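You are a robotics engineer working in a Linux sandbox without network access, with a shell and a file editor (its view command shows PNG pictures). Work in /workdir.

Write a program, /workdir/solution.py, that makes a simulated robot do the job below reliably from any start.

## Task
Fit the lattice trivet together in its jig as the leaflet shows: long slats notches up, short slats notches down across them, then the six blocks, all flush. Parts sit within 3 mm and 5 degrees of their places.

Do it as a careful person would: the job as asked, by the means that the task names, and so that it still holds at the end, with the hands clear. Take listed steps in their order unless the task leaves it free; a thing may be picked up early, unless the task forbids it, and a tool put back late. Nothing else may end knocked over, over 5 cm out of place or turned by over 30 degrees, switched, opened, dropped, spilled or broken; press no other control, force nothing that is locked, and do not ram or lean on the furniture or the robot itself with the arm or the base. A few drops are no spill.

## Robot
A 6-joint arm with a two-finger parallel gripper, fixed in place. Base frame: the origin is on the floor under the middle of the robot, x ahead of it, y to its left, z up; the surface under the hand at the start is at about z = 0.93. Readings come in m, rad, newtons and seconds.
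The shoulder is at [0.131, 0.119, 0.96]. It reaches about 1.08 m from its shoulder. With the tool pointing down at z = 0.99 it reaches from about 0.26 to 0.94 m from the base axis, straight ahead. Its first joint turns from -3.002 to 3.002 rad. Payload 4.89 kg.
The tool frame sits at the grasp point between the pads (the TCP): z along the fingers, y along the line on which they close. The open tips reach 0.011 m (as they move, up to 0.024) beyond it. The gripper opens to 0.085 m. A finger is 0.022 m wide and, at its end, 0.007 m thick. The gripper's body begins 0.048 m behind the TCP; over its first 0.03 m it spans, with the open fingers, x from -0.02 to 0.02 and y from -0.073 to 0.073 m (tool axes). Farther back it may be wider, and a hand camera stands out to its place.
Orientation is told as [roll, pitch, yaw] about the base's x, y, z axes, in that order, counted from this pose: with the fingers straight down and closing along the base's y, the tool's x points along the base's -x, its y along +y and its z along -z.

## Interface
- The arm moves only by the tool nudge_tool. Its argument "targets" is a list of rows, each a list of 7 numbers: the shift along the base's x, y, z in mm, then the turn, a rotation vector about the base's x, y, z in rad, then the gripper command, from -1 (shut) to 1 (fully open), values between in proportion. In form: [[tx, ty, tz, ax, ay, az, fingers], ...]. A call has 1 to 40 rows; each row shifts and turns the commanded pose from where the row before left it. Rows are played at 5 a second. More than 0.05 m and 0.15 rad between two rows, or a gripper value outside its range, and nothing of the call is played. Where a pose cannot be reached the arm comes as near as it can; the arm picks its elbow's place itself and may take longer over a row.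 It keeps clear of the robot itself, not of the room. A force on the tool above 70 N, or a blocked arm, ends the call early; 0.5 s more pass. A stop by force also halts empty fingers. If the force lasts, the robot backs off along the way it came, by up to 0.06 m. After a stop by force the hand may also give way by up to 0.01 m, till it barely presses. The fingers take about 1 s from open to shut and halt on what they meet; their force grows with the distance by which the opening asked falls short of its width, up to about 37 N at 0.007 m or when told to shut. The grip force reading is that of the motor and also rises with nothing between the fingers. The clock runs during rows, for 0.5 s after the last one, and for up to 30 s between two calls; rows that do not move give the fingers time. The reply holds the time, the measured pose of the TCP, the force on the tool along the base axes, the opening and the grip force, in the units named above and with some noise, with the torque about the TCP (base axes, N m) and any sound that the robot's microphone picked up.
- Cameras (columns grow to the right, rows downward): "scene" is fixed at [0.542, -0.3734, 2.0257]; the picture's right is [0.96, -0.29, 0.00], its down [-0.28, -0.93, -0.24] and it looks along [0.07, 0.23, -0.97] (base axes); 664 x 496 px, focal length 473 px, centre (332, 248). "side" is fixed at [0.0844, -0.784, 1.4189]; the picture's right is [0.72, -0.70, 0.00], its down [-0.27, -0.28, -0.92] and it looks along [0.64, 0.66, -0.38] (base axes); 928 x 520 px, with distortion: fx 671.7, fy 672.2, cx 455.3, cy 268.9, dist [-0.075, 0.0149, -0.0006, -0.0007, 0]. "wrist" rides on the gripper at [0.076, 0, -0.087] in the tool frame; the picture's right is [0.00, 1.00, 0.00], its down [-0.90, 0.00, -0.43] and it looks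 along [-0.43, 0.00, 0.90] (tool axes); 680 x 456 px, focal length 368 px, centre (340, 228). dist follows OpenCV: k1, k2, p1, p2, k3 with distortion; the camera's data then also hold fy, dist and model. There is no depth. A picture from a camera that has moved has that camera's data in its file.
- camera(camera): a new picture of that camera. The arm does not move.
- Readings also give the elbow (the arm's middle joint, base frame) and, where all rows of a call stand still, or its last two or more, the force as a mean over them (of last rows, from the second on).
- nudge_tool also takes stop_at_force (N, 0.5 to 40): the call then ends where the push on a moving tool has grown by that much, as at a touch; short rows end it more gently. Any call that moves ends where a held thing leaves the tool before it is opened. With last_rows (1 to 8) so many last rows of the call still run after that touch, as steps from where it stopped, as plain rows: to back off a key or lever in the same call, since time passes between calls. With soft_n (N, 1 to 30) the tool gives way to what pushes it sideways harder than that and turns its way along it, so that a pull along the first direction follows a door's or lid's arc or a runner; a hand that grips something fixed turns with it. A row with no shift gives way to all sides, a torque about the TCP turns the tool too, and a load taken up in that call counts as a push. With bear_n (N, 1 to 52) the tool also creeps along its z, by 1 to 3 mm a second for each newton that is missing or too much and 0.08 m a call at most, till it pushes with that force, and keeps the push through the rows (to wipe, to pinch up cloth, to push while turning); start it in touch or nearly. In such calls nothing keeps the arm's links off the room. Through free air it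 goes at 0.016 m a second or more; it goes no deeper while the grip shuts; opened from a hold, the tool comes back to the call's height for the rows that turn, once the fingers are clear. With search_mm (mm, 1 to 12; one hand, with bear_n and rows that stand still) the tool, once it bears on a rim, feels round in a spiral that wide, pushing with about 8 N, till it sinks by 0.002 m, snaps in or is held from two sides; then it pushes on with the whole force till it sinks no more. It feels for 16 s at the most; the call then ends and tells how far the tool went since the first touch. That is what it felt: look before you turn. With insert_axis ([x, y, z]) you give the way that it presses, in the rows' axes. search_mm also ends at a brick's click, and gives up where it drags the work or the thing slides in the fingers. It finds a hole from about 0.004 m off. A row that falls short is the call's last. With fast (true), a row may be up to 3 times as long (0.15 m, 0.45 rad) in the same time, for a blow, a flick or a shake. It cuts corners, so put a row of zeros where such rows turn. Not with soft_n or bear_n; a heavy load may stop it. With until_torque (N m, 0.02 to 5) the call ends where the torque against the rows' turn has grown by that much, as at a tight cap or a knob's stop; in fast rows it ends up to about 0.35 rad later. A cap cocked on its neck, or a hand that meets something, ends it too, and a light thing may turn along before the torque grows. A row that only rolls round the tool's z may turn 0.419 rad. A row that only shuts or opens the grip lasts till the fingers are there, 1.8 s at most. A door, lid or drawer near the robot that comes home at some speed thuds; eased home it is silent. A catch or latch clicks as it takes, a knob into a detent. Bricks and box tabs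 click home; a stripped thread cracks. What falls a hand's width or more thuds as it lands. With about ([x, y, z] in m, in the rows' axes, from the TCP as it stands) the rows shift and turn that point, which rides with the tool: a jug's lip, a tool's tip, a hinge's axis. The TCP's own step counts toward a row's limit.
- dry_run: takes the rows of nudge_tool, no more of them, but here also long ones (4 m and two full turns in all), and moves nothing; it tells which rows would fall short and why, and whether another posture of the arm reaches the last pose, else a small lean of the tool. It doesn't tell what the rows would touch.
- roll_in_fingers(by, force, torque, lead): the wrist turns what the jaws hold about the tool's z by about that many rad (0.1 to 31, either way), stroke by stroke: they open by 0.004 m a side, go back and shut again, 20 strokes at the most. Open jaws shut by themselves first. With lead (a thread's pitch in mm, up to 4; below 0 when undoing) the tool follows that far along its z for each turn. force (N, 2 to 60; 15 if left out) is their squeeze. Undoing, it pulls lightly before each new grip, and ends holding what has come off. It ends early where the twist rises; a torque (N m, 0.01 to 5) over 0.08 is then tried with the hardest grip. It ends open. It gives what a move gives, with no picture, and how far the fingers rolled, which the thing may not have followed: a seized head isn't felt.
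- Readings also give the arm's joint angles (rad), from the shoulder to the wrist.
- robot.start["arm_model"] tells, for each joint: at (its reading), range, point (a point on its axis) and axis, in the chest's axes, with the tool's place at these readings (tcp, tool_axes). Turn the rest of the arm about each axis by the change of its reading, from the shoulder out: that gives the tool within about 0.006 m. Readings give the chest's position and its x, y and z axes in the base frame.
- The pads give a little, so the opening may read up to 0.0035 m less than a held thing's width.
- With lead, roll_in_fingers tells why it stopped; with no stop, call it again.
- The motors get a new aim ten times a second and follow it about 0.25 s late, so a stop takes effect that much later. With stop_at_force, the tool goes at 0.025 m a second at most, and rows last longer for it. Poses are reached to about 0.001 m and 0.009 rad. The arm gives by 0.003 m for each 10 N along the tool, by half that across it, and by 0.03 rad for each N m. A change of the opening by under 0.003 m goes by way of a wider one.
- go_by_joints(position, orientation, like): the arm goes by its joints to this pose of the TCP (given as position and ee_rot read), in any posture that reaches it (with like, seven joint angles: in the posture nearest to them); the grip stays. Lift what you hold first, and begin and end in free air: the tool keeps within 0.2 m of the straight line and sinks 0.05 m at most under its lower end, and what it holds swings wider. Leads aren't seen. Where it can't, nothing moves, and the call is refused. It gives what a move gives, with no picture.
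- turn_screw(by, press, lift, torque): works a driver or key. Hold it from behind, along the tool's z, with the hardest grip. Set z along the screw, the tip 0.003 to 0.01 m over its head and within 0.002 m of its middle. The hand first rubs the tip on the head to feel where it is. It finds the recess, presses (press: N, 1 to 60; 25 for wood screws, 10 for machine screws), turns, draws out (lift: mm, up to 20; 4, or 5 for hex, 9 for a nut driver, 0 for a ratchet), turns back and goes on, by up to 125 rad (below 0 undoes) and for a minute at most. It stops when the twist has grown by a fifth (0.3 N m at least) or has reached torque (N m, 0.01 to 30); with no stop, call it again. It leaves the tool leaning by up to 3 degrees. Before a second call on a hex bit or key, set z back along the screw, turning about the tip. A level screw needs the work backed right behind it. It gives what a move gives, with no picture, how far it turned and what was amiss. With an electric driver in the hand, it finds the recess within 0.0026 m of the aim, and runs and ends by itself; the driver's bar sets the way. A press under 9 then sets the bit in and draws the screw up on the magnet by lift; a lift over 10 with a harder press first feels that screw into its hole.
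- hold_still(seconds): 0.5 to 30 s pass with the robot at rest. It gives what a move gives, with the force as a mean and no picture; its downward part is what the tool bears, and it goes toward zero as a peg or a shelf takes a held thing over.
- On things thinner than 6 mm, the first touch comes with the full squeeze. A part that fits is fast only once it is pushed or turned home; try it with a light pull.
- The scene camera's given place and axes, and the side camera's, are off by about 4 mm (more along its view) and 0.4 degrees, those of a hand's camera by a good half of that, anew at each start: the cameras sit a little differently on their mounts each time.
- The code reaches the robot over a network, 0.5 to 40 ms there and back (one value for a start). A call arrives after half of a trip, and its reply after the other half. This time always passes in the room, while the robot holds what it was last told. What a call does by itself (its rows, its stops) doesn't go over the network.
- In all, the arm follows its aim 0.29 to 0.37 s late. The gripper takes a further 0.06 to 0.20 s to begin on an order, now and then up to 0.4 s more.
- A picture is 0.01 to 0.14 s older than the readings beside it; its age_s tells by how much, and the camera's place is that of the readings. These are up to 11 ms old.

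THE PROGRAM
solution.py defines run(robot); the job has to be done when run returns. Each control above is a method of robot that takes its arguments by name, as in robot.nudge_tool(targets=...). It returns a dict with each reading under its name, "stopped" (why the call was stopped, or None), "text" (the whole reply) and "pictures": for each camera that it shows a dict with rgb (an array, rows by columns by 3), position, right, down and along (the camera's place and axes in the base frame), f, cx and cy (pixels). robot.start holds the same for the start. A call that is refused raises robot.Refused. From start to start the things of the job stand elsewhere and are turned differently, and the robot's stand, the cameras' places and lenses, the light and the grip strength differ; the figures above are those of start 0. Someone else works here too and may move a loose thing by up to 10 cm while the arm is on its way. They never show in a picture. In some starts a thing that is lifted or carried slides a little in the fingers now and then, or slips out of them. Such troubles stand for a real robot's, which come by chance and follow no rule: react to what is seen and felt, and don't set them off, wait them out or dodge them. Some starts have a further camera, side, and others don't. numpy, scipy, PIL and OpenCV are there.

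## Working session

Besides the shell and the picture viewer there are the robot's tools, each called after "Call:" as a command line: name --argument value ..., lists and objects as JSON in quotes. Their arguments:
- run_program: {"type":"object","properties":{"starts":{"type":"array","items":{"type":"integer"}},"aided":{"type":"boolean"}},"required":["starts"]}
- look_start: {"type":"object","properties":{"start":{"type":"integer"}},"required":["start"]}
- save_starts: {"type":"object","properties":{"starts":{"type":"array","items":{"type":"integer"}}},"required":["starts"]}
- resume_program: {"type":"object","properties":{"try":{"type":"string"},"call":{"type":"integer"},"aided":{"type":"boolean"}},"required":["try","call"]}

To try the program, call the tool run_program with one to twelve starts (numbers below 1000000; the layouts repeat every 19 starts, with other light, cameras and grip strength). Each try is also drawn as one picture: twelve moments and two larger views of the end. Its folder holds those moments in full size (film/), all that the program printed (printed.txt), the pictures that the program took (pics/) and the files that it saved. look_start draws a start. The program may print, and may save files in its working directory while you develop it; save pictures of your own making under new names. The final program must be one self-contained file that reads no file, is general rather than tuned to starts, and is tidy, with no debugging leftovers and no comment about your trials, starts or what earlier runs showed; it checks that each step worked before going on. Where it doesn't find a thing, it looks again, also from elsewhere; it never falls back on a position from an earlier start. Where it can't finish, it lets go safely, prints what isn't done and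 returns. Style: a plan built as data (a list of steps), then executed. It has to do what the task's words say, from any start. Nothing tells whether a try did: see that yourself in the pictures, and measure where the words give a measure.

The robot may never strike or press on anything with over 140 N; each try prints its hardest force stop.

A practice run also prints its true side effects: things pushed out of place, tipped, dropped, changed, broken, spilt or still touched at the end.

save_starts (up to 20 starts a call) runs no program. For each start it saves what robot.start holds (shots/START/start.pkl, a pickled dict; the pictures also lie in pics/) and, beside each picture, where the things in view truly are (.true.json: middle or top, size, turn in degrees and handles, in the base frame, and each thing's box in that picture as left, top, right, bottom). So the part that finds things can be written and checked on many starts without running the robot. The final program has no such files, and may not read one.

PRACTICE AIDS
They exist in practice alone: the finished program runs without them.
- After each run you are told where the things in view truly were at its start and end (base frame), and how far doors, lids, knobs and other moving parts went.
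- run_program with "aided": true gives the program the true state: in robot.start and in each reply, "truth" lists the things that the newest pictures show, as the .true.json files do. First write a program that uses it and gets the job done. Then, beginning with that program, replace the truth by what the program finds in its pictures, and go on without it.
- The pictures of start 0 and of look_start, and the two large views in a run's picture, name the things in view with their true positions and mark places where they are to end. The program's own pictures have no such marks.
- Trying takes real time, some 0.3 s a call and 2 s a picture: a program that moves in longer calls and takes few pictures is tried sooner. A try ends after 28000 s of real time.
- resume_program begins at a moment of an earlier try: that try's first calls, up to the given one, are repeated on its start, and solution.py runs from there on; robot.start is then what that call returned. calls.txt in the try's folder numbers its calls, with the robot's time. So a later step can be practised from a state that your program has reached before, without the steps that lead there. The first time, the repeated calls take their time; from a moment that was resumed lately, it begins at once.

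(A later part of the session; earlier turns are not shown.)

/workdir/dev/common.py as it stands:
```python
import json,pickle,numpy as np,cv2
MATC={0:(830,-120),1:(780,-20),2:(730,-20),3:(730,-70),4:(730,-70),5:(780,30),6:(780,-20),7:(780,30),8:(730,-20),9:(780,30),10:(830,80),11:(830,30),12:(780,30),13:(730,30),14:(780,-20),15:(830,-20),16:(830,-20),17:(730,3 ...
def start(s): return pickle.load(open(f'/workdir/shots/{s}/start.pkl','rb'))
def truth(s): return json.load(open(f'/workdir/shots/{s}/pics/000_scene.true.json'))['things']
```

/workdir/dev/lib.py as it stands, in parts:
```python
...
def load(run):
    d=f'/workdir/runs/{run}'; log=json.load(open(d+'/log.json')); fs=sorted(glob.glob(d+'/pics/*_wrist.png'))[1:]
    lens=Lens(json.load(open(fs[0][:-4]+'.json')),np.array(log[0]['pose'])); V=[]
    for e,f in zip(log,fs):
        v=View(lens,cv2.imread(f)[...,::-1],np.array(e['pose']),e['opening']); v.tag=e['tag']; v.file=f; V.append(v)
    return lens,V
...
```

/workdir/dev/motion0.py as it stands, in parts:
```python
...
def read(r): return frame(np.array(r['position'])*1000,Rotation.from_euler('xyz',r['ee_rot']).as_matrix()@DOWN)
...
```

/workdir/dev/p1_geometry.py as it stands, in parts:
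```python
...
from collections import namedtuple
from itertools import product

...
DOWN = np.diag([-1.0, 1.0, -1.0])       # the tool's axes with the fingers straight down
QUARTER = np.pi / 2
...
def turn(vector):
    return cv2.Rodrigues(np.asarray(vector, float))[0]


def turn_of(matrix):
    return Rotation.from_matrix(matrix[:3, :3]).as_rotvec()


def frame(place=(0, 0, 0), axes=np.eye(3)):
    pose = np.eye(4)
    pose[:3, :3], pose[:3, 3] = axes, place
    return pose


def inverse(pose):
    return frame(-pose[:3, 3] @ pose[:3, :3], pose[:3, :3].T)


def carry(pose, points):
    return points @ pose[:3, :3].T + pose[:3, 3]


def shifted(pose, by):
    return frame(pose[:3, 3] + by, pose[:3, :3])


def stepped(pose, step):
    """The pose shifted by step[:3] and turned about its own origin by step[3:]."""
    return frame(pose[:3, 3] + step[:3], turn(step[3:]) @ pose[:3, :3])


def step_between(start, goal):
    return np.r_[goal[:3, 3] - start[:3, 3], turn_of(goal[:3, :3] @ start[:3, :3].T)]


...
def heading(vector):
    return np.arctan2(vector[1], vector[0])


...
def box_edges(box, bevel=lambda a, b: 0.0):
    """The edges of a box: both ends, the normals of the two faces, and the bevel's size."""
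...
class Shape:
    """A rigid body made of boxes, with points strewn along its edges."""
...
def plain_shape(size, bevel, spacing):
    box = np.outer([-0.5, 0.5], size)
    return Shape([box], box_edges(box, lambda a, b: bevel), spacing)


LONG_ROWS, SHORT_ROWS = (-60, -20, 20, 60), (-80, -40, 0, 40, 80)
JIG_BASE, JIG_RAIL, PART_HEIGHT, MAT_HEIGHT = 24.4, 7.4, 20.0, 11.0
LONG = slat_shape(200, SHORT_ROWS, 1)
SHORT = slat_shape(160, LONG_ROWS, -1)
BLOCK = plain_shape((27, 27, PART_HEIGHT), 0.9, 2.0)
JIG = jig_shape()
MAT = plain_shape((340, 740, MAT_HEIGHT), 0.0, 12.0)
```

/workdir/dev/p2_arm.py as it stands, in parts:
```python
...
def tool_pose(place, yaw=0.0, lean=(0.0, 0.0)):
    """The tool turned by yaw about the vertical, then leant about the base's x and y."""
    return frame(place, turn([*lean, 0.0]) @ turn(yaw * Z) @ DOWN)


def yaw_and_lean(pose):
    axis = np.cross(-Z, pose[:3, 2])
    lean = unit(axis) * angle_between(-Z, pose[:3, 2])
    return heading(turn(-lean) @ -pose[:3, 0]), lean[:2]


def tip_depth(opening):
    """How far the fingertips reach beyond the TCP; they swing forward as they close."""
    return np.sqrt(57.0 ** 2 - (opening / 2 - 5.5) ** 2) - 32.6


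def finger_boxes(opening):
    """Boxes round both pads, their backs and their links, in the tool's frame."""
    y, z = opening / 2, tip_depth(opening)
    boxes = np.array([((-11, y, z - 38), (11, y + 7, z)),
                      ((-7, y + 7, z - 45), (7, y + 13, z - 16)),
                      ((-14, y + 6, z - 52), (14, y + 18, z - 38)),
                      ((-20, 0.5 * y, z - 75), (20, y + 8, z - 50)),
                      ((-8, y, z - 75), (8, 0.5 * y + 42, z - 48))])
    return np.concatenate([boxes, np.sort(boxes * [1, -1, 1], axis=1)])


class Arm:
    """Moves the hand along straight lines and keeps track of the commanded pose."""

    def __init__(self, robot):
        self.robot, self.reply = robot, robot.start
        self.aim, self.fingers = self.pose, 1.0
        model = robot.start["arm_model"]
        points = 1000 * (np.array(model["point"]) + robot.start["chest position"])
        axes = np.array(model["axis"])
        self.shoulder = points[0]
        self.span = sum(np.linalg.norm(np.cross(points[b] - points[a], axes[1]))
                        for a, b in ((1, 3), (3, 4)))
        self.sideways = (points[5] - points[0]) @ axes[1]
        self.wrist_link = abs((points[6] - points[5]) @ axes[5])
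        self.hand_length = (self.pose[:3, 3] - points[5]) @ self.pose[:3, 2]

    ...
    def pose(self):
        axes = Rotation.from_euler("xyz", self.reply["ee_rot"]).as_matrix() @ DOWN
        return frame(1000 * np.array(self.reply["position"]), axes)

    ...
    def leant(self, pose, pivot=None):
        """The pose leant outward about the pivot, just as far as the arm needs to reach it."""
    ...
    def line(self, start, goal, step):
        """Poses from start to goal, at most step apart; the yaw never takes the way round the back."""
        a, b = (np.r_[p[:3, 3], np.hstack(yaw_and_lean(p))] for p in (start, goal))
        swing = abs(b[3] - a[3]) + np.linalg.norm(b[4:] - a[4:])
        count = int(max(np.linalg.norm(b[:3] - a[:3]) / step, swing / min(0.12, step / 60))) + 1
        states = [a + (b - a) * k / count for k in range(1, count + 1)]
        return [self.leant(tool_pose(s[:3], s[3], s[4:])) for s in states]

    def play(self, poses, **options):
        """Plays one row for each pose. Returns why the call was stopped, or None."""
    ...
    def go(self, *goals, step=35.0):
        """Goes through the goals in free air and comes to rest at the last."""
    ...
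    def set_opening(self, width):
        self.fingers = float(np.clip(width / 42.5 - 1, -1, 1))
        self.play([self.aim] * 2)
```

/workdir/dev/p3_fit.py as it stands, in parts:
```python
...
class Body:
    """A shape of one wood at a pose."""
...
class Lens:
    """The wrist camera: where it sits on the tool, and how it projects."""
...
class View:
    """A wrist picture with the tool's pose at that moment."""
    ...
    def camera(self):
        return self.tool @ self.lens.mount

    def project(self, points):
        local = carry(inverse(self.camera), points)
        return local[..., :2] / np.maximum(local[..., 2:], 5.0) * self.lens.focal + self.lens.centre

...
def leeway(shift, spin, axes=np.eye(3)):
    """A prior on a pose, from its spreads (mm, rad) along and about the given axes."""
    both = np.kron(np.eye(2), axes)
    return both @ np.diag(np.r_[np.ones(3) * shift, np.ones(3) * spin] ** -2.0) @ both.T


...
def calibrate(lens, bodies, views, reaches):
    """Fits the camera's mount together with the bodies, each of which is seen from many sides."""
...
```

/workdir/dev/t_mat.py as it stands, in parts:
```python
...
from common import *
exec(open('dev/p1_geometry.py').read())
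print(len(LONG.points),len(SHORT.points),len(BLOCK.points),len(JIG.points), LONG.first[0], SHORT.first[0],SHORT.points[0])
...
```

View /workdir/view/a.png

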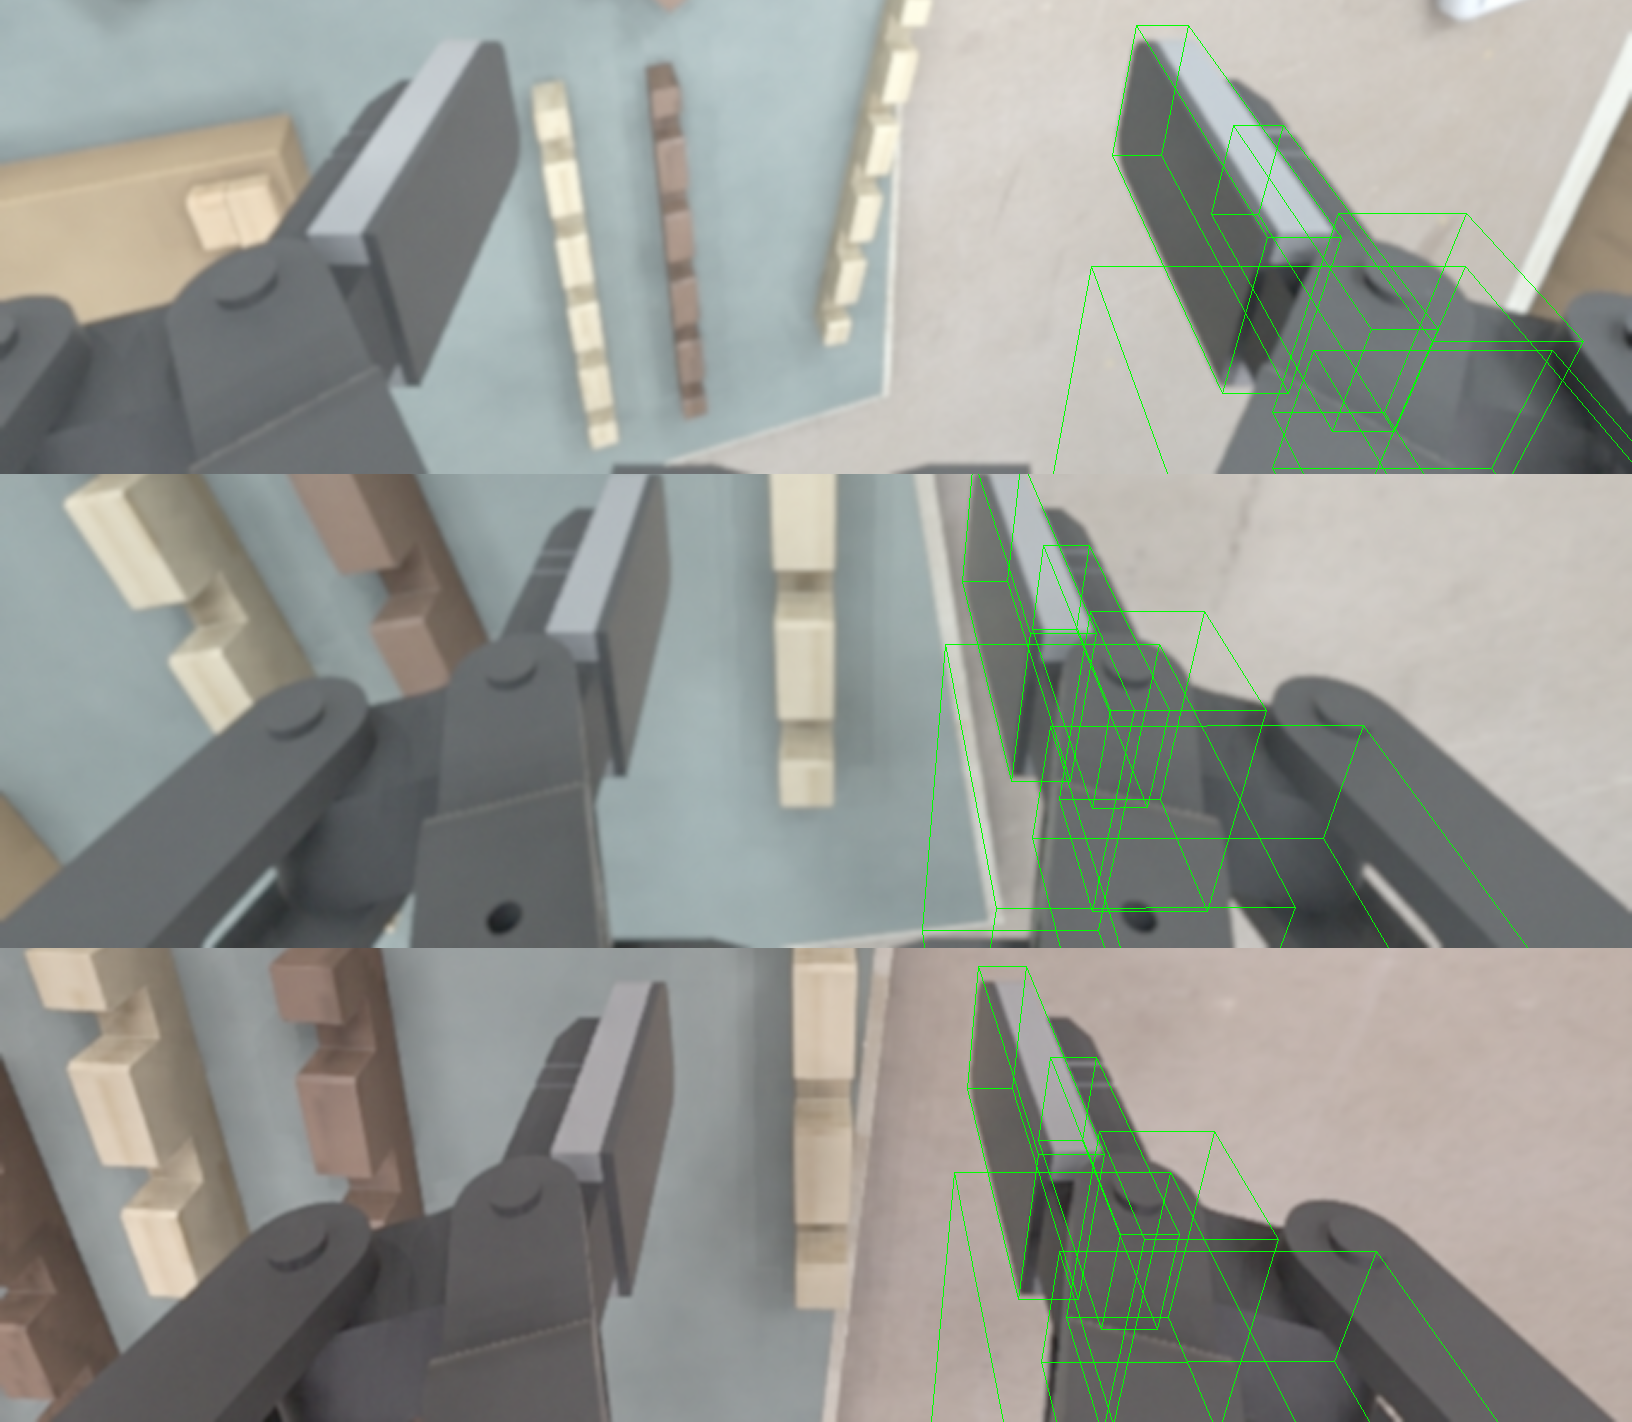

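```bash
cd /workdir && python3 - <<'EOF'
s=open('dev/p2_arm.py').read()
a=s.index("def finger_boxes"); b=s.index("class Arm:")
s=s[:a]+'''def finger_boxes(opening):
    """Boxes round both pads, their backs and their links, in the tool's frame."""
    y, z = opening / 2, tip_depth(opening)
    boxes = np.array([((-11, y, z - 38), (11, y + 7, z)),
                      ((-7, y + 7, z - 45), (7, y + 13, z - 7)),
                      ((-14, y + 2, z - 66), (14, y + 18, z - 41)),
                      ((-13, y + 18, z - 66), (13, y + 38, z - 46)),
                      ((-20, 0.7 * y, -78), (20, 75, z - 62))])
    return np.concatenate([boxes, np.sort(boxes * [1, -1, 1], axis=1)])


@lru_cache(maxsize=None)
def hand_shape(opening):
    """The fingers, the gripper's body and the camera."""
    boxes = [*finger_boxes(opening), ((-45, -45, -170), (45, 45, -62)), ((45, -30, -125), (105, 30, -70))]
    return Shape(boxes, [edge for box in boxes for edge in box_edges(box)], 5.0)


'''+s[b:]
open('dev/p2_arm.py','w').write(s)
s=open('dev/p1_geometry.py').read()
s=s.replace("from itertools import product","from functools import lru_cache\nfrom itertools import product")
open('dev/p1_geometry.py','w').write(s)
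import pickle
st=pickle.load(open('shots/4/start.pkl','rb')); print(st['arm_model']['range'])
EOF
cat > dev/x_exp1.py <<'EOF'
import json
np.set_printoptions(precision=2,suppress=True,linewidth=170)
K=np.array([1,1,1,57.3,57.3,57.3])
def body_of(t):
    n=t['name']; shape=JIG if 'jig' in n else LONG if 'long' in n else SHORT if 'short' in n else BLOCK
    wood=[w for w in ('jig','walnut','maple','padauk') if w in n][0]
    p=np.array(t['centre'])*1000.
    if shape is JIG: p[2]+=JIG_BASE-16
    return Body(shape,wood,frame(p,turn(np.radians(t['yaw'])*Z)))
PLAN=[(LONG,'walnut',0,-60),(LONG,'walnut',0,60),(LONG,'maple',0,-20),(LONG,'maple',0,20),(SHORT,'walnut',-80,0),(SHORT,'walnut',80,0),(SHORT,'maple',-40,0),(SHORT,'maple',0,0),(SHORT,'maple',40,0)]+[(BLOCK,'padauk',x,y) for x in(-60,60) for y in(-40,40)]+[(BLOCK,'walnut',x,0) for x in(-20,20)]
def run(robot):
    arm=Arm(robot); truth=robot.start['truth']
    if isinstance(truth,dict): truth=truth['things']
    lens=Lens(robot.start['pictures']['wrist'],arm.pose); log=[]
    def snap(tag,**kw):
        p=robot.camera(camera='wrist')['pictures']['wrist']; log.append(dict(tag=tag,pose=arm.pose.tolist(),opening=arm.opening,**kw)); json.dump(log,open('log.json','w'))
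        return View(lens,p['rgb'],arm.pose,arm.opening)
    def aimed(c,dist,yaw=0,lean=(0,0),v=150):
        T=tool_pose([0,0,0],yaw,lean); a=np.radians(25.5)+np.arctan((v-228)/368.2)
        T[:3,3]=c-T[:3,:3]@(np.array([76,0,-87])+dist*np.array([-np.sin(a),0,np.cos(a)])); return arm.leant(T,c)
    B=[body_of(t) for t in truth if t['tilt']==0]; jig=B[0]; V=[]
    for yaw,lean in ((1.5,(0,0)),(0.6,(0.3,-0.1)),(0,(0,0.15)),(0,(0,-0.4)),(-0.6,(-0.3,-0.1)),(-1.5,(0,0))):
        arm.go(aimed(jig.place,270,yaw,lean)); V.append(snap('calib'))
    calibrate(lens,[jig],V,[10,8,6,4,3,2]); calibrate(lens,B,V,[3,2,2,1.5,1.5]); print('jig',jig.place,turn_of(jig.pose)*57.3)
    jig.pose=frame(jig.place,turn(heading(jig.pose[:3,0])*Z))
    loose=B[1:]; seated=[]
    for shape,wood,x,y in PLAN:
        c=[b for b in loose if b.shape is shape and b.wood==wood]
        if not c: continue
        part=c[0]; loose.remove(part); width=shape.size[1]; depth=13 if shape is LONG else 10
        grips=[frame(turn(a*Z)@[20.*(shape is LONG)*-1,0,10-depth+tip_depth(width)],turn(a*Z)@DOWN) for a in ((0,QUARTER,np.pi,-QUARTER) if shape is BLOCK else (0,np.pi))]
        grip=min(grips,key=lambda g:abs(yaw_and_lean(part.pose@g)[0]))
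        T=part.pose@grip; arm.fingers=(width+16)/42.5-1
        arm.go(shifted(arm.aim,30*Z),shifted(T,70*Z)); v=snap('hover')
        part=fit(part,[v],leeway([3,3,.2],[.002,.002,.03]),fine=(6,4,3,2,1.5)); T=part.pose@grip
        arm.go(shifted(T,25*Z),step=12); st=arm.play(arm.line(arm.aim,T,3)+[T],stop_at_force=5)
        e0=step_between(T,arm.pose)*K; arm.set_opening(0)
        held=inverse(arm.pose)@part.pose; print('---',shape.size[0],wood,'at grasp',st,e0,'open',round(arm.opening,1),arm.reply['grip_force'],arm.reply['contact_force'])
        def inhand(tag,held):
            v=snap(tag,held=held.tolist()); R=arm.pose[:3,:3]; h0=inverse(grip); h0[:3,3]=held[:3,3]*[1,0,1]
            b=fit(part.at(arm.pose@h0),[v],leeway([3,.3,3],[.01,.1,.005],R),fine=(8,6,4,3,2,1.5,1.5)); h=inverse(arm.pose)@b.pose
            print(tag,step_between(held,h)*K,round(arm.opening,1)); return h
        held=inhand('gripped',held)
        arm.go(shifted(arm.aim,70*Z),step=15); held=inhand('lifted',held)
        goal=jig.pose@frame([x,y,10],turn(QUARTER*(shape is SHORT)*Z))
        goal=min((goal@frame(axes=turn(a*Z)) for a in ((0,QUARTER,np.pi,-QUARTER) if shape is BLOCK else (0,np.pi))),key=lambda g:abs(yaw_and_lean(g@inverse(held))[0]))
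        mouth={LONG:JIG_RAIL,SHORT:20,BLOCK:20}[shape]
        arm.go(shifted(goal@inverse(held),65*Z)); arm.go(shifted(goal@inverse(held),(mouth+20)*Z),step=8); held=inhand('over',held)
        G=goal@inverse(held); H=shifted(G,(mouth+2.5)*Z); arm.go(H,step=2.5); errs=[]
        for k in range(4):
            e=step_between(arm.pose@held,shifted(goal,(mouth+2.5)*Z)); errs.append((e*K)[[0,1,2,5]])
            if np.hypot(*e[:2])<.5 and abs(e[5])*shape.size[0]/2<.4: break
            arm.play([stepped(arm.aim,e*.8)]*4)
        print('servo',*errs)
        down=mouth+2.5-(depth+1.5 if shape is BLOCK else 0.5); n=int(down/1.2)+1; A=arm.aim; f0=arm.reply['contact_force']
        st=arm.play([shifted(A,-down*(k+1)/n*Z) for k in range(n)]+[shifted(A,-down*Z)]*2,stop_at_force=4)
        print('insert',st,step_between(goal,arm.pose@held)*K,arm.reply['contact_force'],arm.reply['ft_torque'])
        arm.set_opening(width+10); arm.go(shifted(arm.aim,25*Z),step=5)
        arm.go(aimed(goal[:3,3],220,yaw_and_lean(arm.aim)[0]+.6*np.sign(-yaw_and_lean(arm.aim)[0]+1e-6))); v=snap('check',goal=goal.tolist())
        b=fit(part.at(goal),[v],leeway(2,.03),[jig]+seated,fine=(4,3,2,1.5)); seated.append(b)
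        j2=fit(jig,[v],leeway([3,3,.1],[.001,.001,.02]),seated); print('check',step_between(goal,b.pose)*K,'jig',step_between(jig.pose,j2.pose)*K)
EOF
cat dev/p*.py dev/x_exp1.py > solution.py
```

```text
[[-2.96706, 2.96706], [-1.65806, 1.95477], [0.0, 0.0], [0.03491, 2.86234], [-1.15192, 4.76475], [-2.96706, 2.96706], [-3.05433, 3.05433]]
```

Call:
run_program --starts '[4]' --aided true

```text
start 4: the program ran to its end; ended at 463 s after 278 calls; force stops 0; side effects: none; picture: runs/008_start4/film.png
truly, at the start (base frame, m): trivet jig middle [0.73, -0.07, 0.957], turned -90.0 degrees; long walnut slat middle [0.74, 0.095, 0.951], turned 0.0 degrees; long maple slat middle [0.74, 0.14, 0.951], turned 0.0 degrees; long maple slat middle [0.744, 0.297, 0.951], turned -124.0 degrees; long walnut slat middle [0.74, 0.185, 0.951], turned 0.0 degrees; short walnut slat middle [0.75, -0.275, 0.951], turned 0.0 degrees; short maple slat middle [0.516, -0.282, 0.94], turned 80.0 degrees; short maple slat middle [0.69, -0.475, 0.94], turned 177.0 degrees; short maple slat middle [0.795, -0.415, 0.951], turned -178.0 degrees; short walnut slat middle [0.75, -0.365, 0.951], turned 0.0 degrees; padauk inlay block middle [0.506, 0.045, 0.94], turned 112.0 degrees; padauk inlay block middle [0.549, 0.186, 0.947], turned 125.0 degrees; padauk inlay block middle [0.636, -0.429, 0.951], turned 147.0 degrees; padauk inlay block middle [0.6, -0.306, 0.951], turned 155.0 degrees; walnut inlay block middle [0.517, -0.108, 0.94], turned 57.0 degrees; walnut inlay block middle [0.532, -0.158, 0.94], turned -34.0 degrees
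truly, at the end (base frame, m): trivet jig middle [0.73, -0.07, 0.957], turned -90.0 degrees; long walnut slat middle [0.67, -0.07, 0.975], turned 90.0 degrees; long maple slat middle [0.71, -0.07, 0.975], turned 90.0 degrees; long maple slat middle [0.75, -0.07, 0.975], turned -90.0 degrees; long walnut slat middle [0.79, -0.07, 0.975], turned 90.0 degrees; short walnut slat middle [0.73, 0.01, 0.975], turned 0.0 degrees; short maple slat middle [0.73, -0.03, 0.975], turned 0.0 degrees; short maple slat middle [0.73, -0.07, 0.975], turned 180.0 degrees; short maple slat middle [0.73, -0.11, 0.975], turned 180.0 degrees; short walnut slat middle [0.73, -0.15, 0.975], turned 0.0 degrees; padauk inlay block middle [0.689, -0.01, 0.975], turned 90.0 degrees; padauk inlay block middle [0.549, 0.186, 0.947], turned 125.0 degrees; padauk inlay block middle [0.77, -0.01, 0.975], turned 179.0 degrees; padauk inlay block middle [0.69, -0.13, 0.975], turned -180.0 degrees; walnut inlay block middle [0.73, -0.05, 0.975], turned 90.0 degrees; walnut inlay block middle [0.73, -0.09, 0.975], turned 1.0 degrees
[ 0.03  0.   -0.13  0.   -0.01 -0.  ] 26.5
servo [ 0.75  0.27 -0.38  0.15] [-0.05 -0.03 -0.28  0.15]
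insert stopped in row 8: the force on the tool changed by as much as was asked; the commanded pose now lies on the row's line, as far along as the tool got [ 0.15  0.19 17.58 -0.36 -0.05 -0.15] [1.0, -0.4, -0.2] [-0.07, -0.01, 0.03]
check [ 0.6  -0.44  0.19  0.01  0.06 -0.11] jig [-0.42 -0.17 -0.   -0.    0.   -0.03]
--- 27.0 padauk at grasp None [-0.87 -0.37  0.97  0.44  0.14 -0.02] open 27.3 40.5 [0.1, -0.6, 0.2]
gripped [-0.38 -0.6   0.05 -0.27  0.33  0.02] 27.3
lifted [-0.12 -0.    0.19  0.01  0.02 -0.  ] 27.3
over [-0.14 -0.02  0.22  0.01 -0.08 -0.01] 27.3
servo [ 0.36 -0.05 -0.96 -0.06]
insert stopped in row 9: the force on the tool changed by as much as was asked; the commanded pose now lies on the row's line, as far along as the tool got [-0.46 -0.19 18.06  0.34  0.11  0.06] [-0.1, 0.0, -0.3] [0.02, -0.02, 0.0]
check [-0.65 -0.61 -0.34  0.09 -0.02 -0.24] jig [-0.34 -0.09  0.01 -0.01 -0.    0.01]
--- 27.0 padauk at grasp None [ 0.93  0.37  0.1  -0.09  0.38  0.27] open 27.3 39.5 [-0.1, -0.4, 0.1]
gripped [-0.01  0.61  0.28  0.26  0.41 -0.27] 27.3
lifted [-0.09  0.    0.14  0.   -0.03 -0.  ] 27.3
over [-0.46 -0.02  0.42 -0.    0.06 -0.  ] 27.3
servo [-0.31 -0.1  -0.04 -0.17]
insert None [ 0.01  0.3  12.54  0.14 -0.01  0.17] [0.7, 0.3, 0.4] [0.0, -0.03, 0.01]
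check [ 0.89  0.19  0.3  -0.02  0.08 -0.06] jig [ 0.15 -0.24  0.03  0.01  0.01 -0.03]
--- 27.0 walnut at grasp None [0.87 0.14 0.08 0.01 0.23 0.29] open 27.3 39.5 [-0.1, 0.5, -0.4]
gripped [-0.82  0.59  0.64  0.07  0.24 -0.26] 27.3
lifted [-0.09 -0.01  0.12  0.01  0.35 -0.  ] 27.3
over [ 0.18  0.01 -0.2   0.03 -0.49 -0.01] 27.3
servo [-0.89 -0.08  0.55  0.04] [ 0.48 -0.6  -0.25  0.09] [-0.09 -0.   -0.55 -0.54]
insert None [-0.01 -0.3  12.15  0.26 -0.19  0.42] [-0.6, 0.0, -0.2] [-0.04, 0.0, 0.0]
check [ 0.64  0.24  0.4  -0.06  0.01 -0.03] jig [ 0.08 -0.01  0.03 -0.01 -0.    0.07]
--- 27.0 walnut at grasp None [ 0.47  1.2  -0.7   0.01  0.32  0.21] open 27.6 39.5 [-0.2, 0.6, 0.1]
gripped [-0.59  1.15 -0.3   0.21  0.19 -0.2 ] 27.6
lifted [-0.01  0.01  0.06 -0.    0.13 -0.  ] 27.6
over [ 0.16 -0.01 -0.57 -0.01 -0.29  0.01] 27.6
servo [ 0.05 -0.84  0.47 -0.16] [ 0.6  -0.57  0.77 -0.15] [ 0.    0.56  0.07 -0.15] [ 0.19  0.56 -1.03  0.36]
insert None [ 0.1   1.1  12.13  0.09  0.04  0.15] [0.6, -1.0, -0.2] [-0.01, -0.02, -0.01]
check [ 0.7   0.54  0.49 -0.29  0.06 -0.06] jig [0.06 0.07 0.03 0.   0.01 0.04]
```

```bash
cd /workdir && sed 's/the force on the tool changed.*tool got//' runs/008_start4/printed.txt | head -64
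```

```text
jig [729.97 -69.96 964.72] [ -0.02   0.14 -90.15]
--- 200.0 walnut at grasp None [-1.83 -0.41  0.57 -0.33  0.09 -0.32] open 12.3 39.9 [-0.4, -0.4, 0.2]
gripped [ 0.21 -0.76 -0.18  0.29 -0.39  0.34] 12.3
lifted [-0.1   0.04  0.04  0.    0.06 -0.05] 12.3
over [ 0.09 -0.07 -0.08 -0.07  0.13  0.05] 12.3
servo [ 1.66 -0.06  0.24  0.26] [ 0.05 -1.36  0.44 -0.14] [ 0.55  1.24 -0.06 -0.14] [-0.16  0.71  0.4  -0.14]
insert None [ 0.25  0.36  2.56  0.28 -0.13  0.14] [0.6, -0.3, -0.5] [0.0, -0.01, 0.01]
check [ 0.23  0.09 -0.75  0.12 -0.06 -0.09] jig [-0.04 -0.2   0.02  0.    0.   -0.02]
--- 200.0 walnut at grasp None [-1.21 -1.58  0.54 -0.26  0.09 -0.13] open 11.9 39.9 [-0.3, 0.0, -0.3]
gripped [ 0.06 -1.68 -0.41  0.33 -0.13  0.21] 11.9
lifted [-0.25 -0.06  0.24  0.01 -0.24 -0.01] 11.9
over [ 0.06 -0.06  0.13  0.01 -0.26  0.02] 11.9
servo [ 0.82  1.44  0.43 -0.08] [ 0.27  1.4  -0.21 -0.08] [ 0.67  0.4  -0.21 -0.08] [-0.44 -0.15  1.03  0.44]
insert None [-0.32  0.81  1.42 -0.21 -0.2   0.02] [0.1, 0.1, 1.2] [0.06, 0.01, 0.02]
check [-0.4   0.54 -0.59  0.02 -0.22 -0.03] jig [-0.37  0.23  0.01 -0.01  0.02  0.09]
--- 200.0 maple at grasp None [-0.4  -1.07  0.01 -0.14  0.11 -0.16] open 12.0 39.6 [-0.2, 0.0, 0.4]
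gripped [-0.16 -1.34 -0.36  0.04 -0.41  0.2 ] 12.0
lifted [-0.07  0.05  0.07 -0.01 -0.07 -0.02] 12.0
over [-0.32  0.02  0.36  0.01 -0.21  0.08] 12.0
servo [ 0.32 -0.15 -1.79  0.22]
insert stopped in row 7:  [ 0.2  -0.61  6.13 -0.02 -0.31 -0.28] [0.3, 0.3, 1.7] [-0.15, 0.01, 0.0]
check [ 0.41 -0.69  1.67 -1.17 -0.1  -0.  ] jig [ 0.03  0.03  0.07  0.01 -0.    0.03]
--- 200.0 maple at grasp None [ 1.25 -0.71 -1.28 -0.17  0.28  0.18] open 11.8 39.7 [-0.2, 0.8, 0.1]
gripped [-0.27 -1.25  0.18 -0.06 -0.09 -0.19] 11.8
lifted [-0.06 -0.03  0.08 -0.06 -0.37  0.09] 11.8
over [-0.18  0.04  0.26 -0.    0.04  0.01] 11.8
servo [ 1.05  0.15 -0.69 -0.3 ] [-0.35  0.45  0.41 -0.3 ] [-0.34  0.55 -0.59  0.21] [ 0.16 -0.35 -0.59  0.21]
insert None [-0.42  1.25  1.39 -0.25 -0.01  0.08] [2.6, -1.2, -0.3] [0.01, -0.04, -0.03]
check [-0.43  0.57 -0.37 -0.05  0.02  0.07] jig [-0.4   0.12  0.01 -0.    0.01  0.01]
--- 160.0 walnut at grasp None [-0.18 -0.42  0.75  0.17  0.06  0.08] open 12.0 39.6 [0.2, 0.3, 0.3]
gripped [ 0.02 -0.46 -1.41 -0.29  0.24  0.07] 12.0
lifted [-0.08  0.   -0.2  -0.   -0.54 -0.06] 12.0
over [-0.03  0.01 -0.03  0.   -0.11 -0.02] 12.0
servo [ 0.7   0.48  0.63 -0.24] [-0.1  -0.22 -0.27 -0.24]
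insert stopped in row 15:  [ 0.1  -0.08  9.37  0.    0.06  0.24] [-0.3, 0.7, 0.9] [-0.01, -0.01, -0.01]
check [ 0.08  0.14 -0.38 -0.33 -0.21  0.21] jig [-0.19 -0.03  0.04 -0.01  0.   -0.02]
--- 160.0 walnut at grasp None [ 0.18  0.44 -1.21  0.12 -0.1  -0.32] open 11.9 40.4 [0.0, 0.3, 0.8]
gripped [ 0.16  0.26 -0.58 -0.27 -0.53  0.18] 11.9
lifted [ 0.07 -0.06 -0.16 -0.04  0.66  0.01] 11.9
over [-0.05  0.04 -0.57  0.02 -0.26  0.02] 11.9
servo [ 0.16 -1.85  0.81  0.38] [-0.04  0.53 -0.29 -0.14] [-0.04  0.53 -0.29 -0.14] [-0.04  0.53 -0.29 -0.14]
insert stopped in row 15:  [-0.    0.15  8.39  0.05  0.08 -0.38] [-0.3, 0.2, 0.6] [0.0, -0.03, -0.01]
check [-0.16  0.7  -0.51 -0.14 -0.23 -0.1 ] jig [ 0.03 -0.    0.02  0.01  0.   -0.04]
--- 160.0 maple at grasp None [-0.44  0.34  0.03 -0.21 -0.07  0.13] open 11.8 39.2 [0.0, 1.2, -0.3]
gripped [ 0.05  0.31 -0.38  0.01  0.12 -0.05] 11.8
lifted [-0.24  0.04  0.97  0.02 -0.81  0.04] 11.8
over [ 0.2  -0.04 -1.02 -0.02  0.32 -0.04] 11.8
servo [-0.3  -0.27  0.91 -0.23]
insert None [-0.1  -0.23  0.49 -0.03  0.01  0.29] [0.8, 0.1, -0.3] [-0.01, -0.01, 0.01]
check [-0.1  -0.32  0.03  0.1  -0.03  0.2 ] jig [ 0.02 -0.17  0.03 -0.   -0.    0.05]
--- 160.0 maple at grasp None [-0.96  0.03 -0.03  0.06 -0.06  0.4 ] open 11.9 39.8 [0.5, -0.5, 0.0]
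gripped [-0.33 -0.25 -1.19 -0.22 -0.63  0.1 ] 11.9
lifted [-0.07  0.08  0.81  0.05 -0.54  0.  ] 11.9
over [ 0.02 -0.05 -1.15 -0.03  0.34  0.07] 11.9
servo [-0.83 -1.64 -0.71 -0.09] [ 0.47  0.22  0.38 -0.1 ] [-0.53 -0.34  0.39 -0.09] [ 0.27  0.26  0.29 -0.09]
insert stopped in row 16:  [-0.47 -0.31  7.91  0.25  0.03  0.09] [-0.2, 0.6, 0.0] [-0.01, 0.0, -0.02]
check [-0.17 -0.08  0.05  0.22  0.12  0.  ] jig [ 0.05  0.05 -0.02 -0.01  0.01  0.08]
--- 160.0 maple at grasp None [-0.54  0.51 -0.36 -0.16  0.18 -0.18] open 11.8 39.8 [0.1, 0.9, 0.8]
gripped [-0.3   0.19 -0.13  0.03 -0.66  0.1 ] 11.8
lifted [-0.02  0.08  0.53  0.05 -0.25  0.  ] 11.8
over [-0.01 -0.05 -0.42 -0.04 -0.01  0.11] 11.8
servo [ 0.44 -0.38 -0.74  0.05] [ 0.44 -0.38 -0.74  0.05] [ 0.26  0.03 -0.14  0.12]
insert None [ 0.19 -0.53 -0.46  0.27 -0.19 -0.12] [0.5, -0.4, 0.1] [0.0, -0.04, 0.0]
check [ 0.17 -0.72 -0.05  0.21  0.08 -0.06] jig [ 0.12 -0.35  0.01  0.    0.01  0.06]
```

View /workdir/runs/008_start4/film.png

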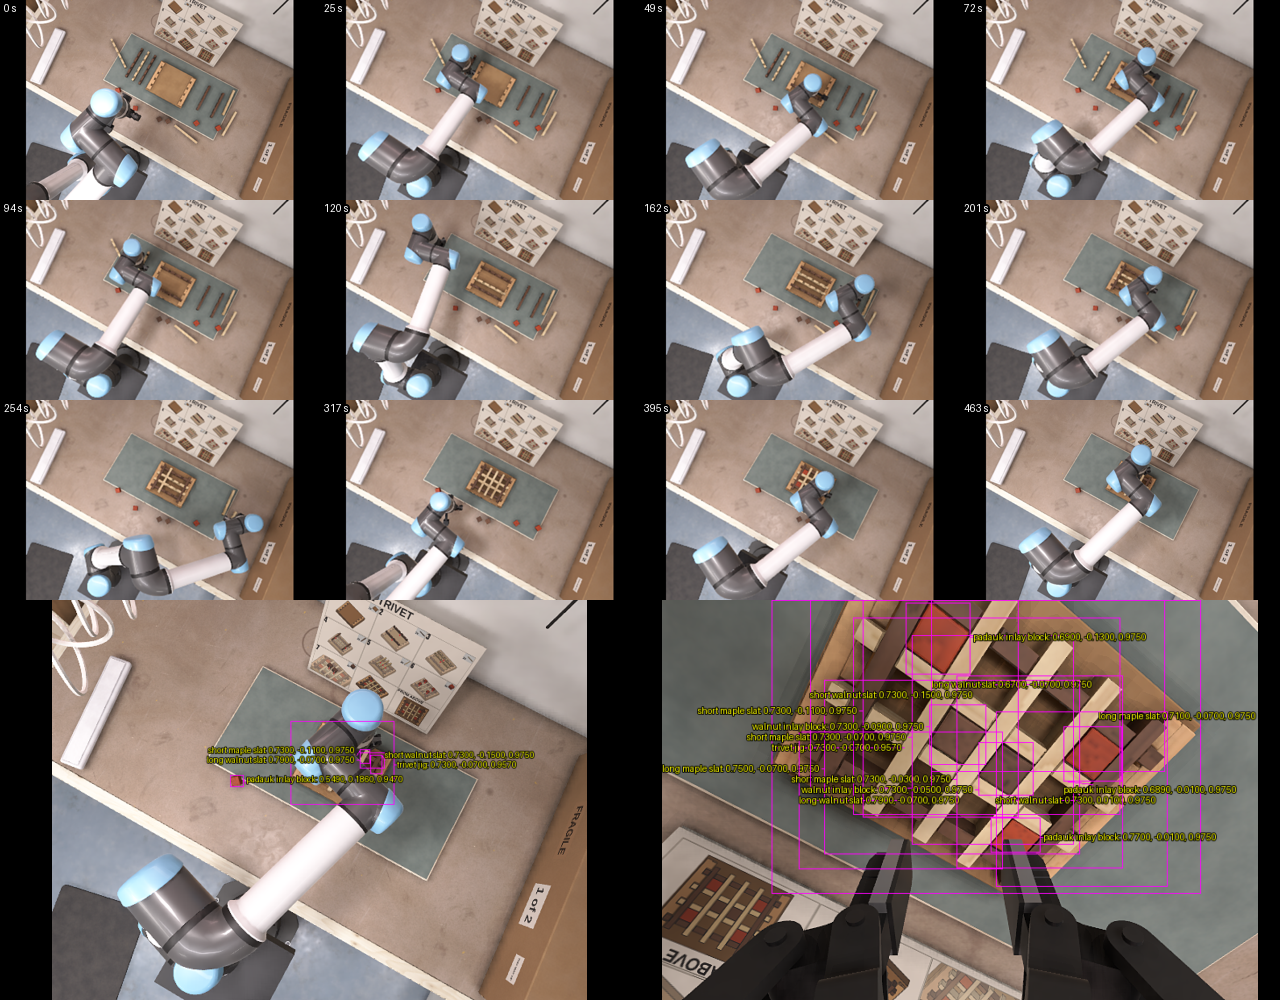

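```bash
cd /workdir && sed -i 's/= 24.4, 7.4, 20.0, 11.0/= 24.2, 7.6, 20.0, 11.0/' dev/p1_geometry.py && cat > dev/t_col.py <<'EOF'
exec(open('/workdir/dev/lib.py').read())
import pickle
D=pickle.load(open('/tmp/cal.pkl','rb'))
def sil(v,b,grow=0):
    m=np.zeros(v.free.shape,np.uint8)
    for box in b.shape.boxes:
        c=carry(b.pose,np.array(list(product(*(box+[[-grow],[grow]]).T))))
        if carry(inverse(v.camera),c)[:,2].min()<10: continue
        cv2.fillConvexPoly(m,cv2.convexHull(np.round(v.project(c)).astype(np.int32)),1)
    return m
cols=dict(mat=(0,160,0),table=(160,160,160),maple=(0,200,255),walnut=(255,0,0),padauk=(0,0,255),jig=(255,0,255),shadow=(0,0,0)); panels=[]
for s in D:
    lens,V=load(f'007_start{s}'); lens.mount=D[s][0]; B=[body_of(t).at(p) for t,p in zip([t for t in truth(s) if t['tilt']==0],D[s][1])]
    mat=Body(MAT,'mat',frame([*MATC[s],935.5])); odd=[body_of(t) for t in truth(s) if t['tilt']>0]; P={k:[] for k in cols}
    tab=Body(plain_shape((560,950,1),0,500),'t',frame([MATC[s][0]-100,MATC[s][1]-50,929.5]))
    for v in V[:12]:
        S=[sil(v,b) for b in B]; allm=np.max([sil(v,b,1.5) for b in B]+[sil(v,b,12) for b in odd],0); near=np.max([sil(v,b,8) for b in B],0)
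        er=lambda m:(cv2.erode(m,np.ones((5,5)))>0)&(v.free>0)
        for b,m in zip(B,S): P[b.wood].append(v.image[er(m)&(np.sum(S,0)==1)])
        mm=sil(v,mat); P['mat'].append(v.image[er(cv2.erode(mm,np.ones((15,15)))&(1-allm))]); t=er(sil(v,tab)&(1-sil(v,mat,5))&(1-allm)); P['table'].append(v.image[t]); P['shadow'].append(v.image[t&(near>0)])
    im=np.full((400,420,3),255,np.uint8); out=''
    for k in cols:
        p=np.concatenate(P[k]); L=np.log(p+6); u=np.c_[L[:,0]-L[:,1],L[:,1]-L[:,2]]; out+=f' {k} {np.median(p,0).astype(int)}{np.median(u,0)}' if k in('mat','table') else ''
        for q in u[np.random.randint(len(u),size=2500)]: cv2.circle(im,(int(80+q[0]*280),int(330-q[1]*450)),0,cols[k],-1)
    for g in np.arange(-.2,1.3,.2): cv2.line(im,(int(80+g*280),0),(int(80+g*280),399),(230,230,230) if abs(g)>.01 else (99,99,99),1); cv2.line(im,(0,int(330-g*450)),(419,int(330-g*450)),(230,230,230) if abs(g)>.01 else (99,99,99),1)
    print(s,out); panels.append(im)
cv2.imwrite('view/a.png',np.vstack([np.hstack(panels[:4]),np.hstack(panels[4:])]))
EOF
python3 dev/t_col.py
```

```text
0  mat [118 123 120][-0.04  0.03] table [186 163 149][0.13 0.09]
1  mat [117 124 123][-0.05  0.01] table [192 167 155][0.14 0.07]
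2  mat [106 114 115][-0.07 -0.  ] table [157 138 129][0.12 0.06]
3  mat [111 125 127][-0.11 -0.02] table [186 171 163][0.08 0.05]
8  mat [111 131 132][-0.16 -0.01] table [163 158 150][0.03 0.05]
11  mat [112 120 125][-0.06 -0.04] table [182 160 156][0.12 0.03]
14  mat [110 120 124][-0.07 -0.03] table [180 160 155][0.11 0.03]
18  mat [101 106 101][-0.05  0.04] table [161 139 123][0.14 0.11]
```

View /workdir/view/a.png

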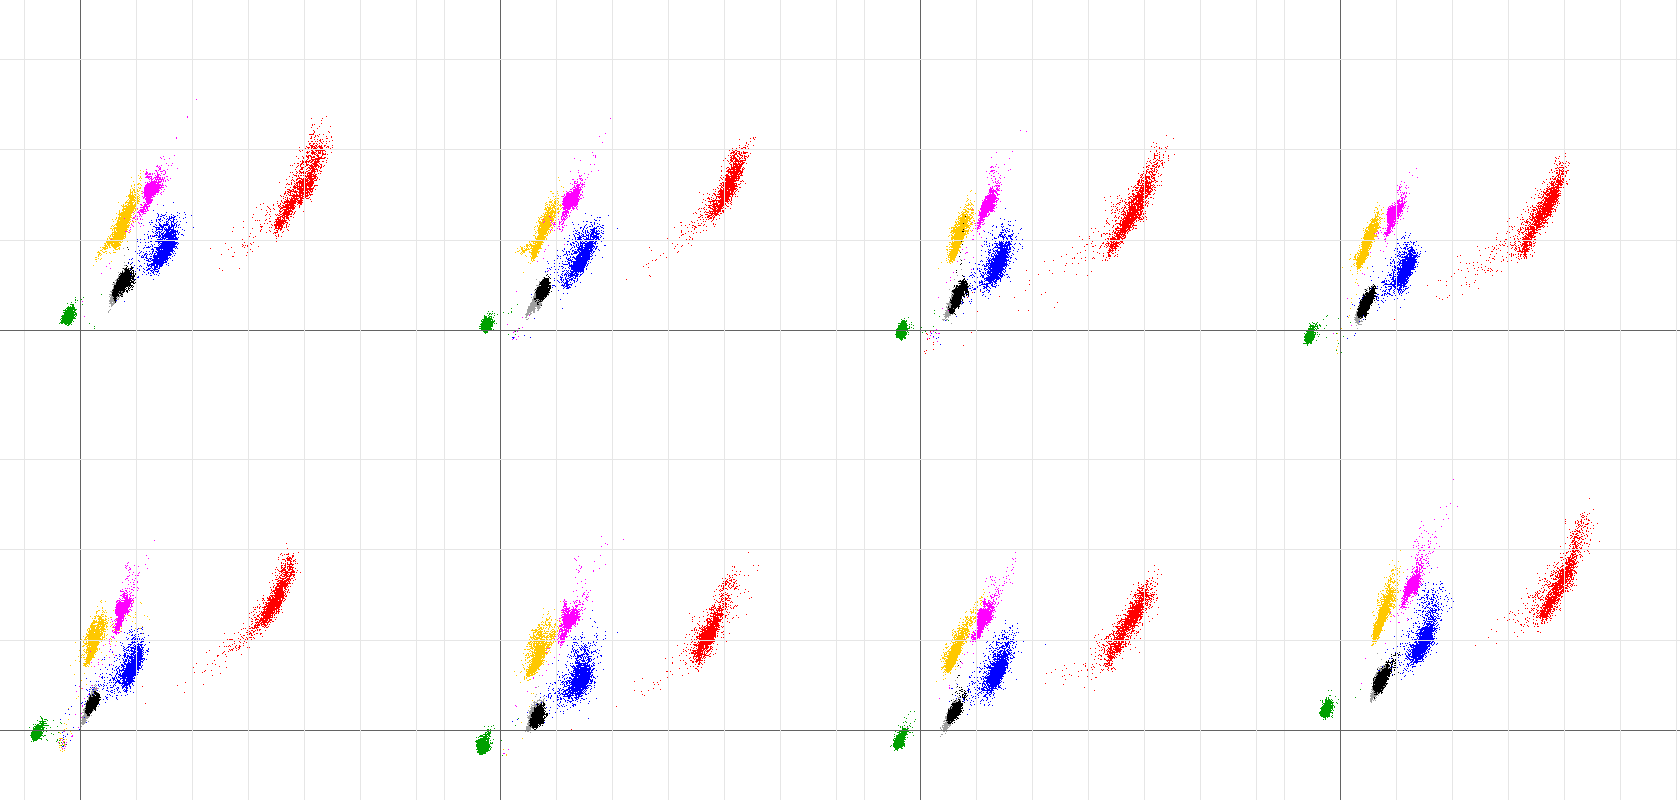

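```bash
cd /workdir && cat > /tmp/c.py <<'EOF'
src=open('/workdir/dev/t_col.py').read()
src=src.replace("    im=np.full((400,420,3)","    ch=lambda p:-np.diff(np.log(np.concatenate(p)+6),axis=1); m0=np.median(ch(P['mat']),0)\n    for k in cols: u=ch(P[k])-m0; ALL.setdefault(k,[]).append(u[np.random.randint(len(u),size=3000)])\n    im=np.full((400,420,3)").replace("print(s,out); ","")
ALL={}; exec(src)
np.set_printoptions(precision=3)
for k in ALL:
    u=np.concatenate(ALL[k]); m=np.median(u,0); u=u[np.linalg.norm(u-m,axis=1)<.25]; w,v=np.linalg.eigh(np.cov(u.T)); print(k,m,np.sqrt(w),v[:,1],np.ptp([np.median(a,0) for a in ALL[k]],axis=0))
EOF
python3 /tmp/c.py; cat dev/t_mat.py | head -30
```

```text
mat [0. 0.] [0.007 0.011] [-0.906 -0.424] [0.001 0.   ]
table [0.187 0.064] [0.007 0.019] [0.648 0.762] [0.019 0.008]
maple [0.199 0.202] [0.011 0.037] [0.549 0.836] [0.011 0.015]
walnut [0.346 0.152] [0.018 0.039] [-0.725 -0.689] [0.01  0.014]
padauk [0.836 0.28 ] [0.018 0.068] [0.698 0.716] [0.055 0.053]
jig [0.304 0.281] [0.011 0.027] [0.63  0.776] [0.02  0.009]
shadow [0.199 0.072] [0.008 0.018] [0.695 0.719] [0.014 0.011]
import sys; sys.path.insert(0,'dev')
from common import *
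exec(open('dev/p1_geometry.py').read())
print(len(LONG.points),len(SHORT.points),len(BLOCK.points),len(JIG.points), LONG.first[0], SHORT.first[0],SHORT.points[0])
out=[]
for s in range(19):
    w=start(s)['pictures']['scene']
    y,x=np.meshgrid(np.arange(-800,800,5.),np.arange(350,1250,5.)); P=np.dstack([x,y,x*0+941])
    q=(P-w['position']*1000)@np.array([w['right'],w['down'],w['along']]).T; uv=(q[...,:2]/q[...,2:]*w['f']+[w['cx'],w['cy']]).astype(np.float32)
    im=cv2.remap(w['rgb'].astype(np.float32),uv[...,0],uv[...,1],cv2.INTER_LINEAR,borderValue=(0,0,0))
    L=np.log(im+8); g=L[...,1]-0.75*L[...,0]-0.25*L[...,2]; g[im.sum(2)==0]=np.nan
    g=np.nan_to_num(np.clip(g-np.nanmedian(g),-0.0,0.2))
    a=cv2.boxFilter(g,-1,(148,68),normalize=False); b=cv2.boxFilter(g,-1,(168,88),normalize=False)
    sc=a/(148*68)-(b-a)/(168*88-148*68); i=np.unravel_index(sc.argmax(),sc.shape)
    print(s,P[i][:2]-MATC[s],round(sc.max(),3),end=' | ')
```

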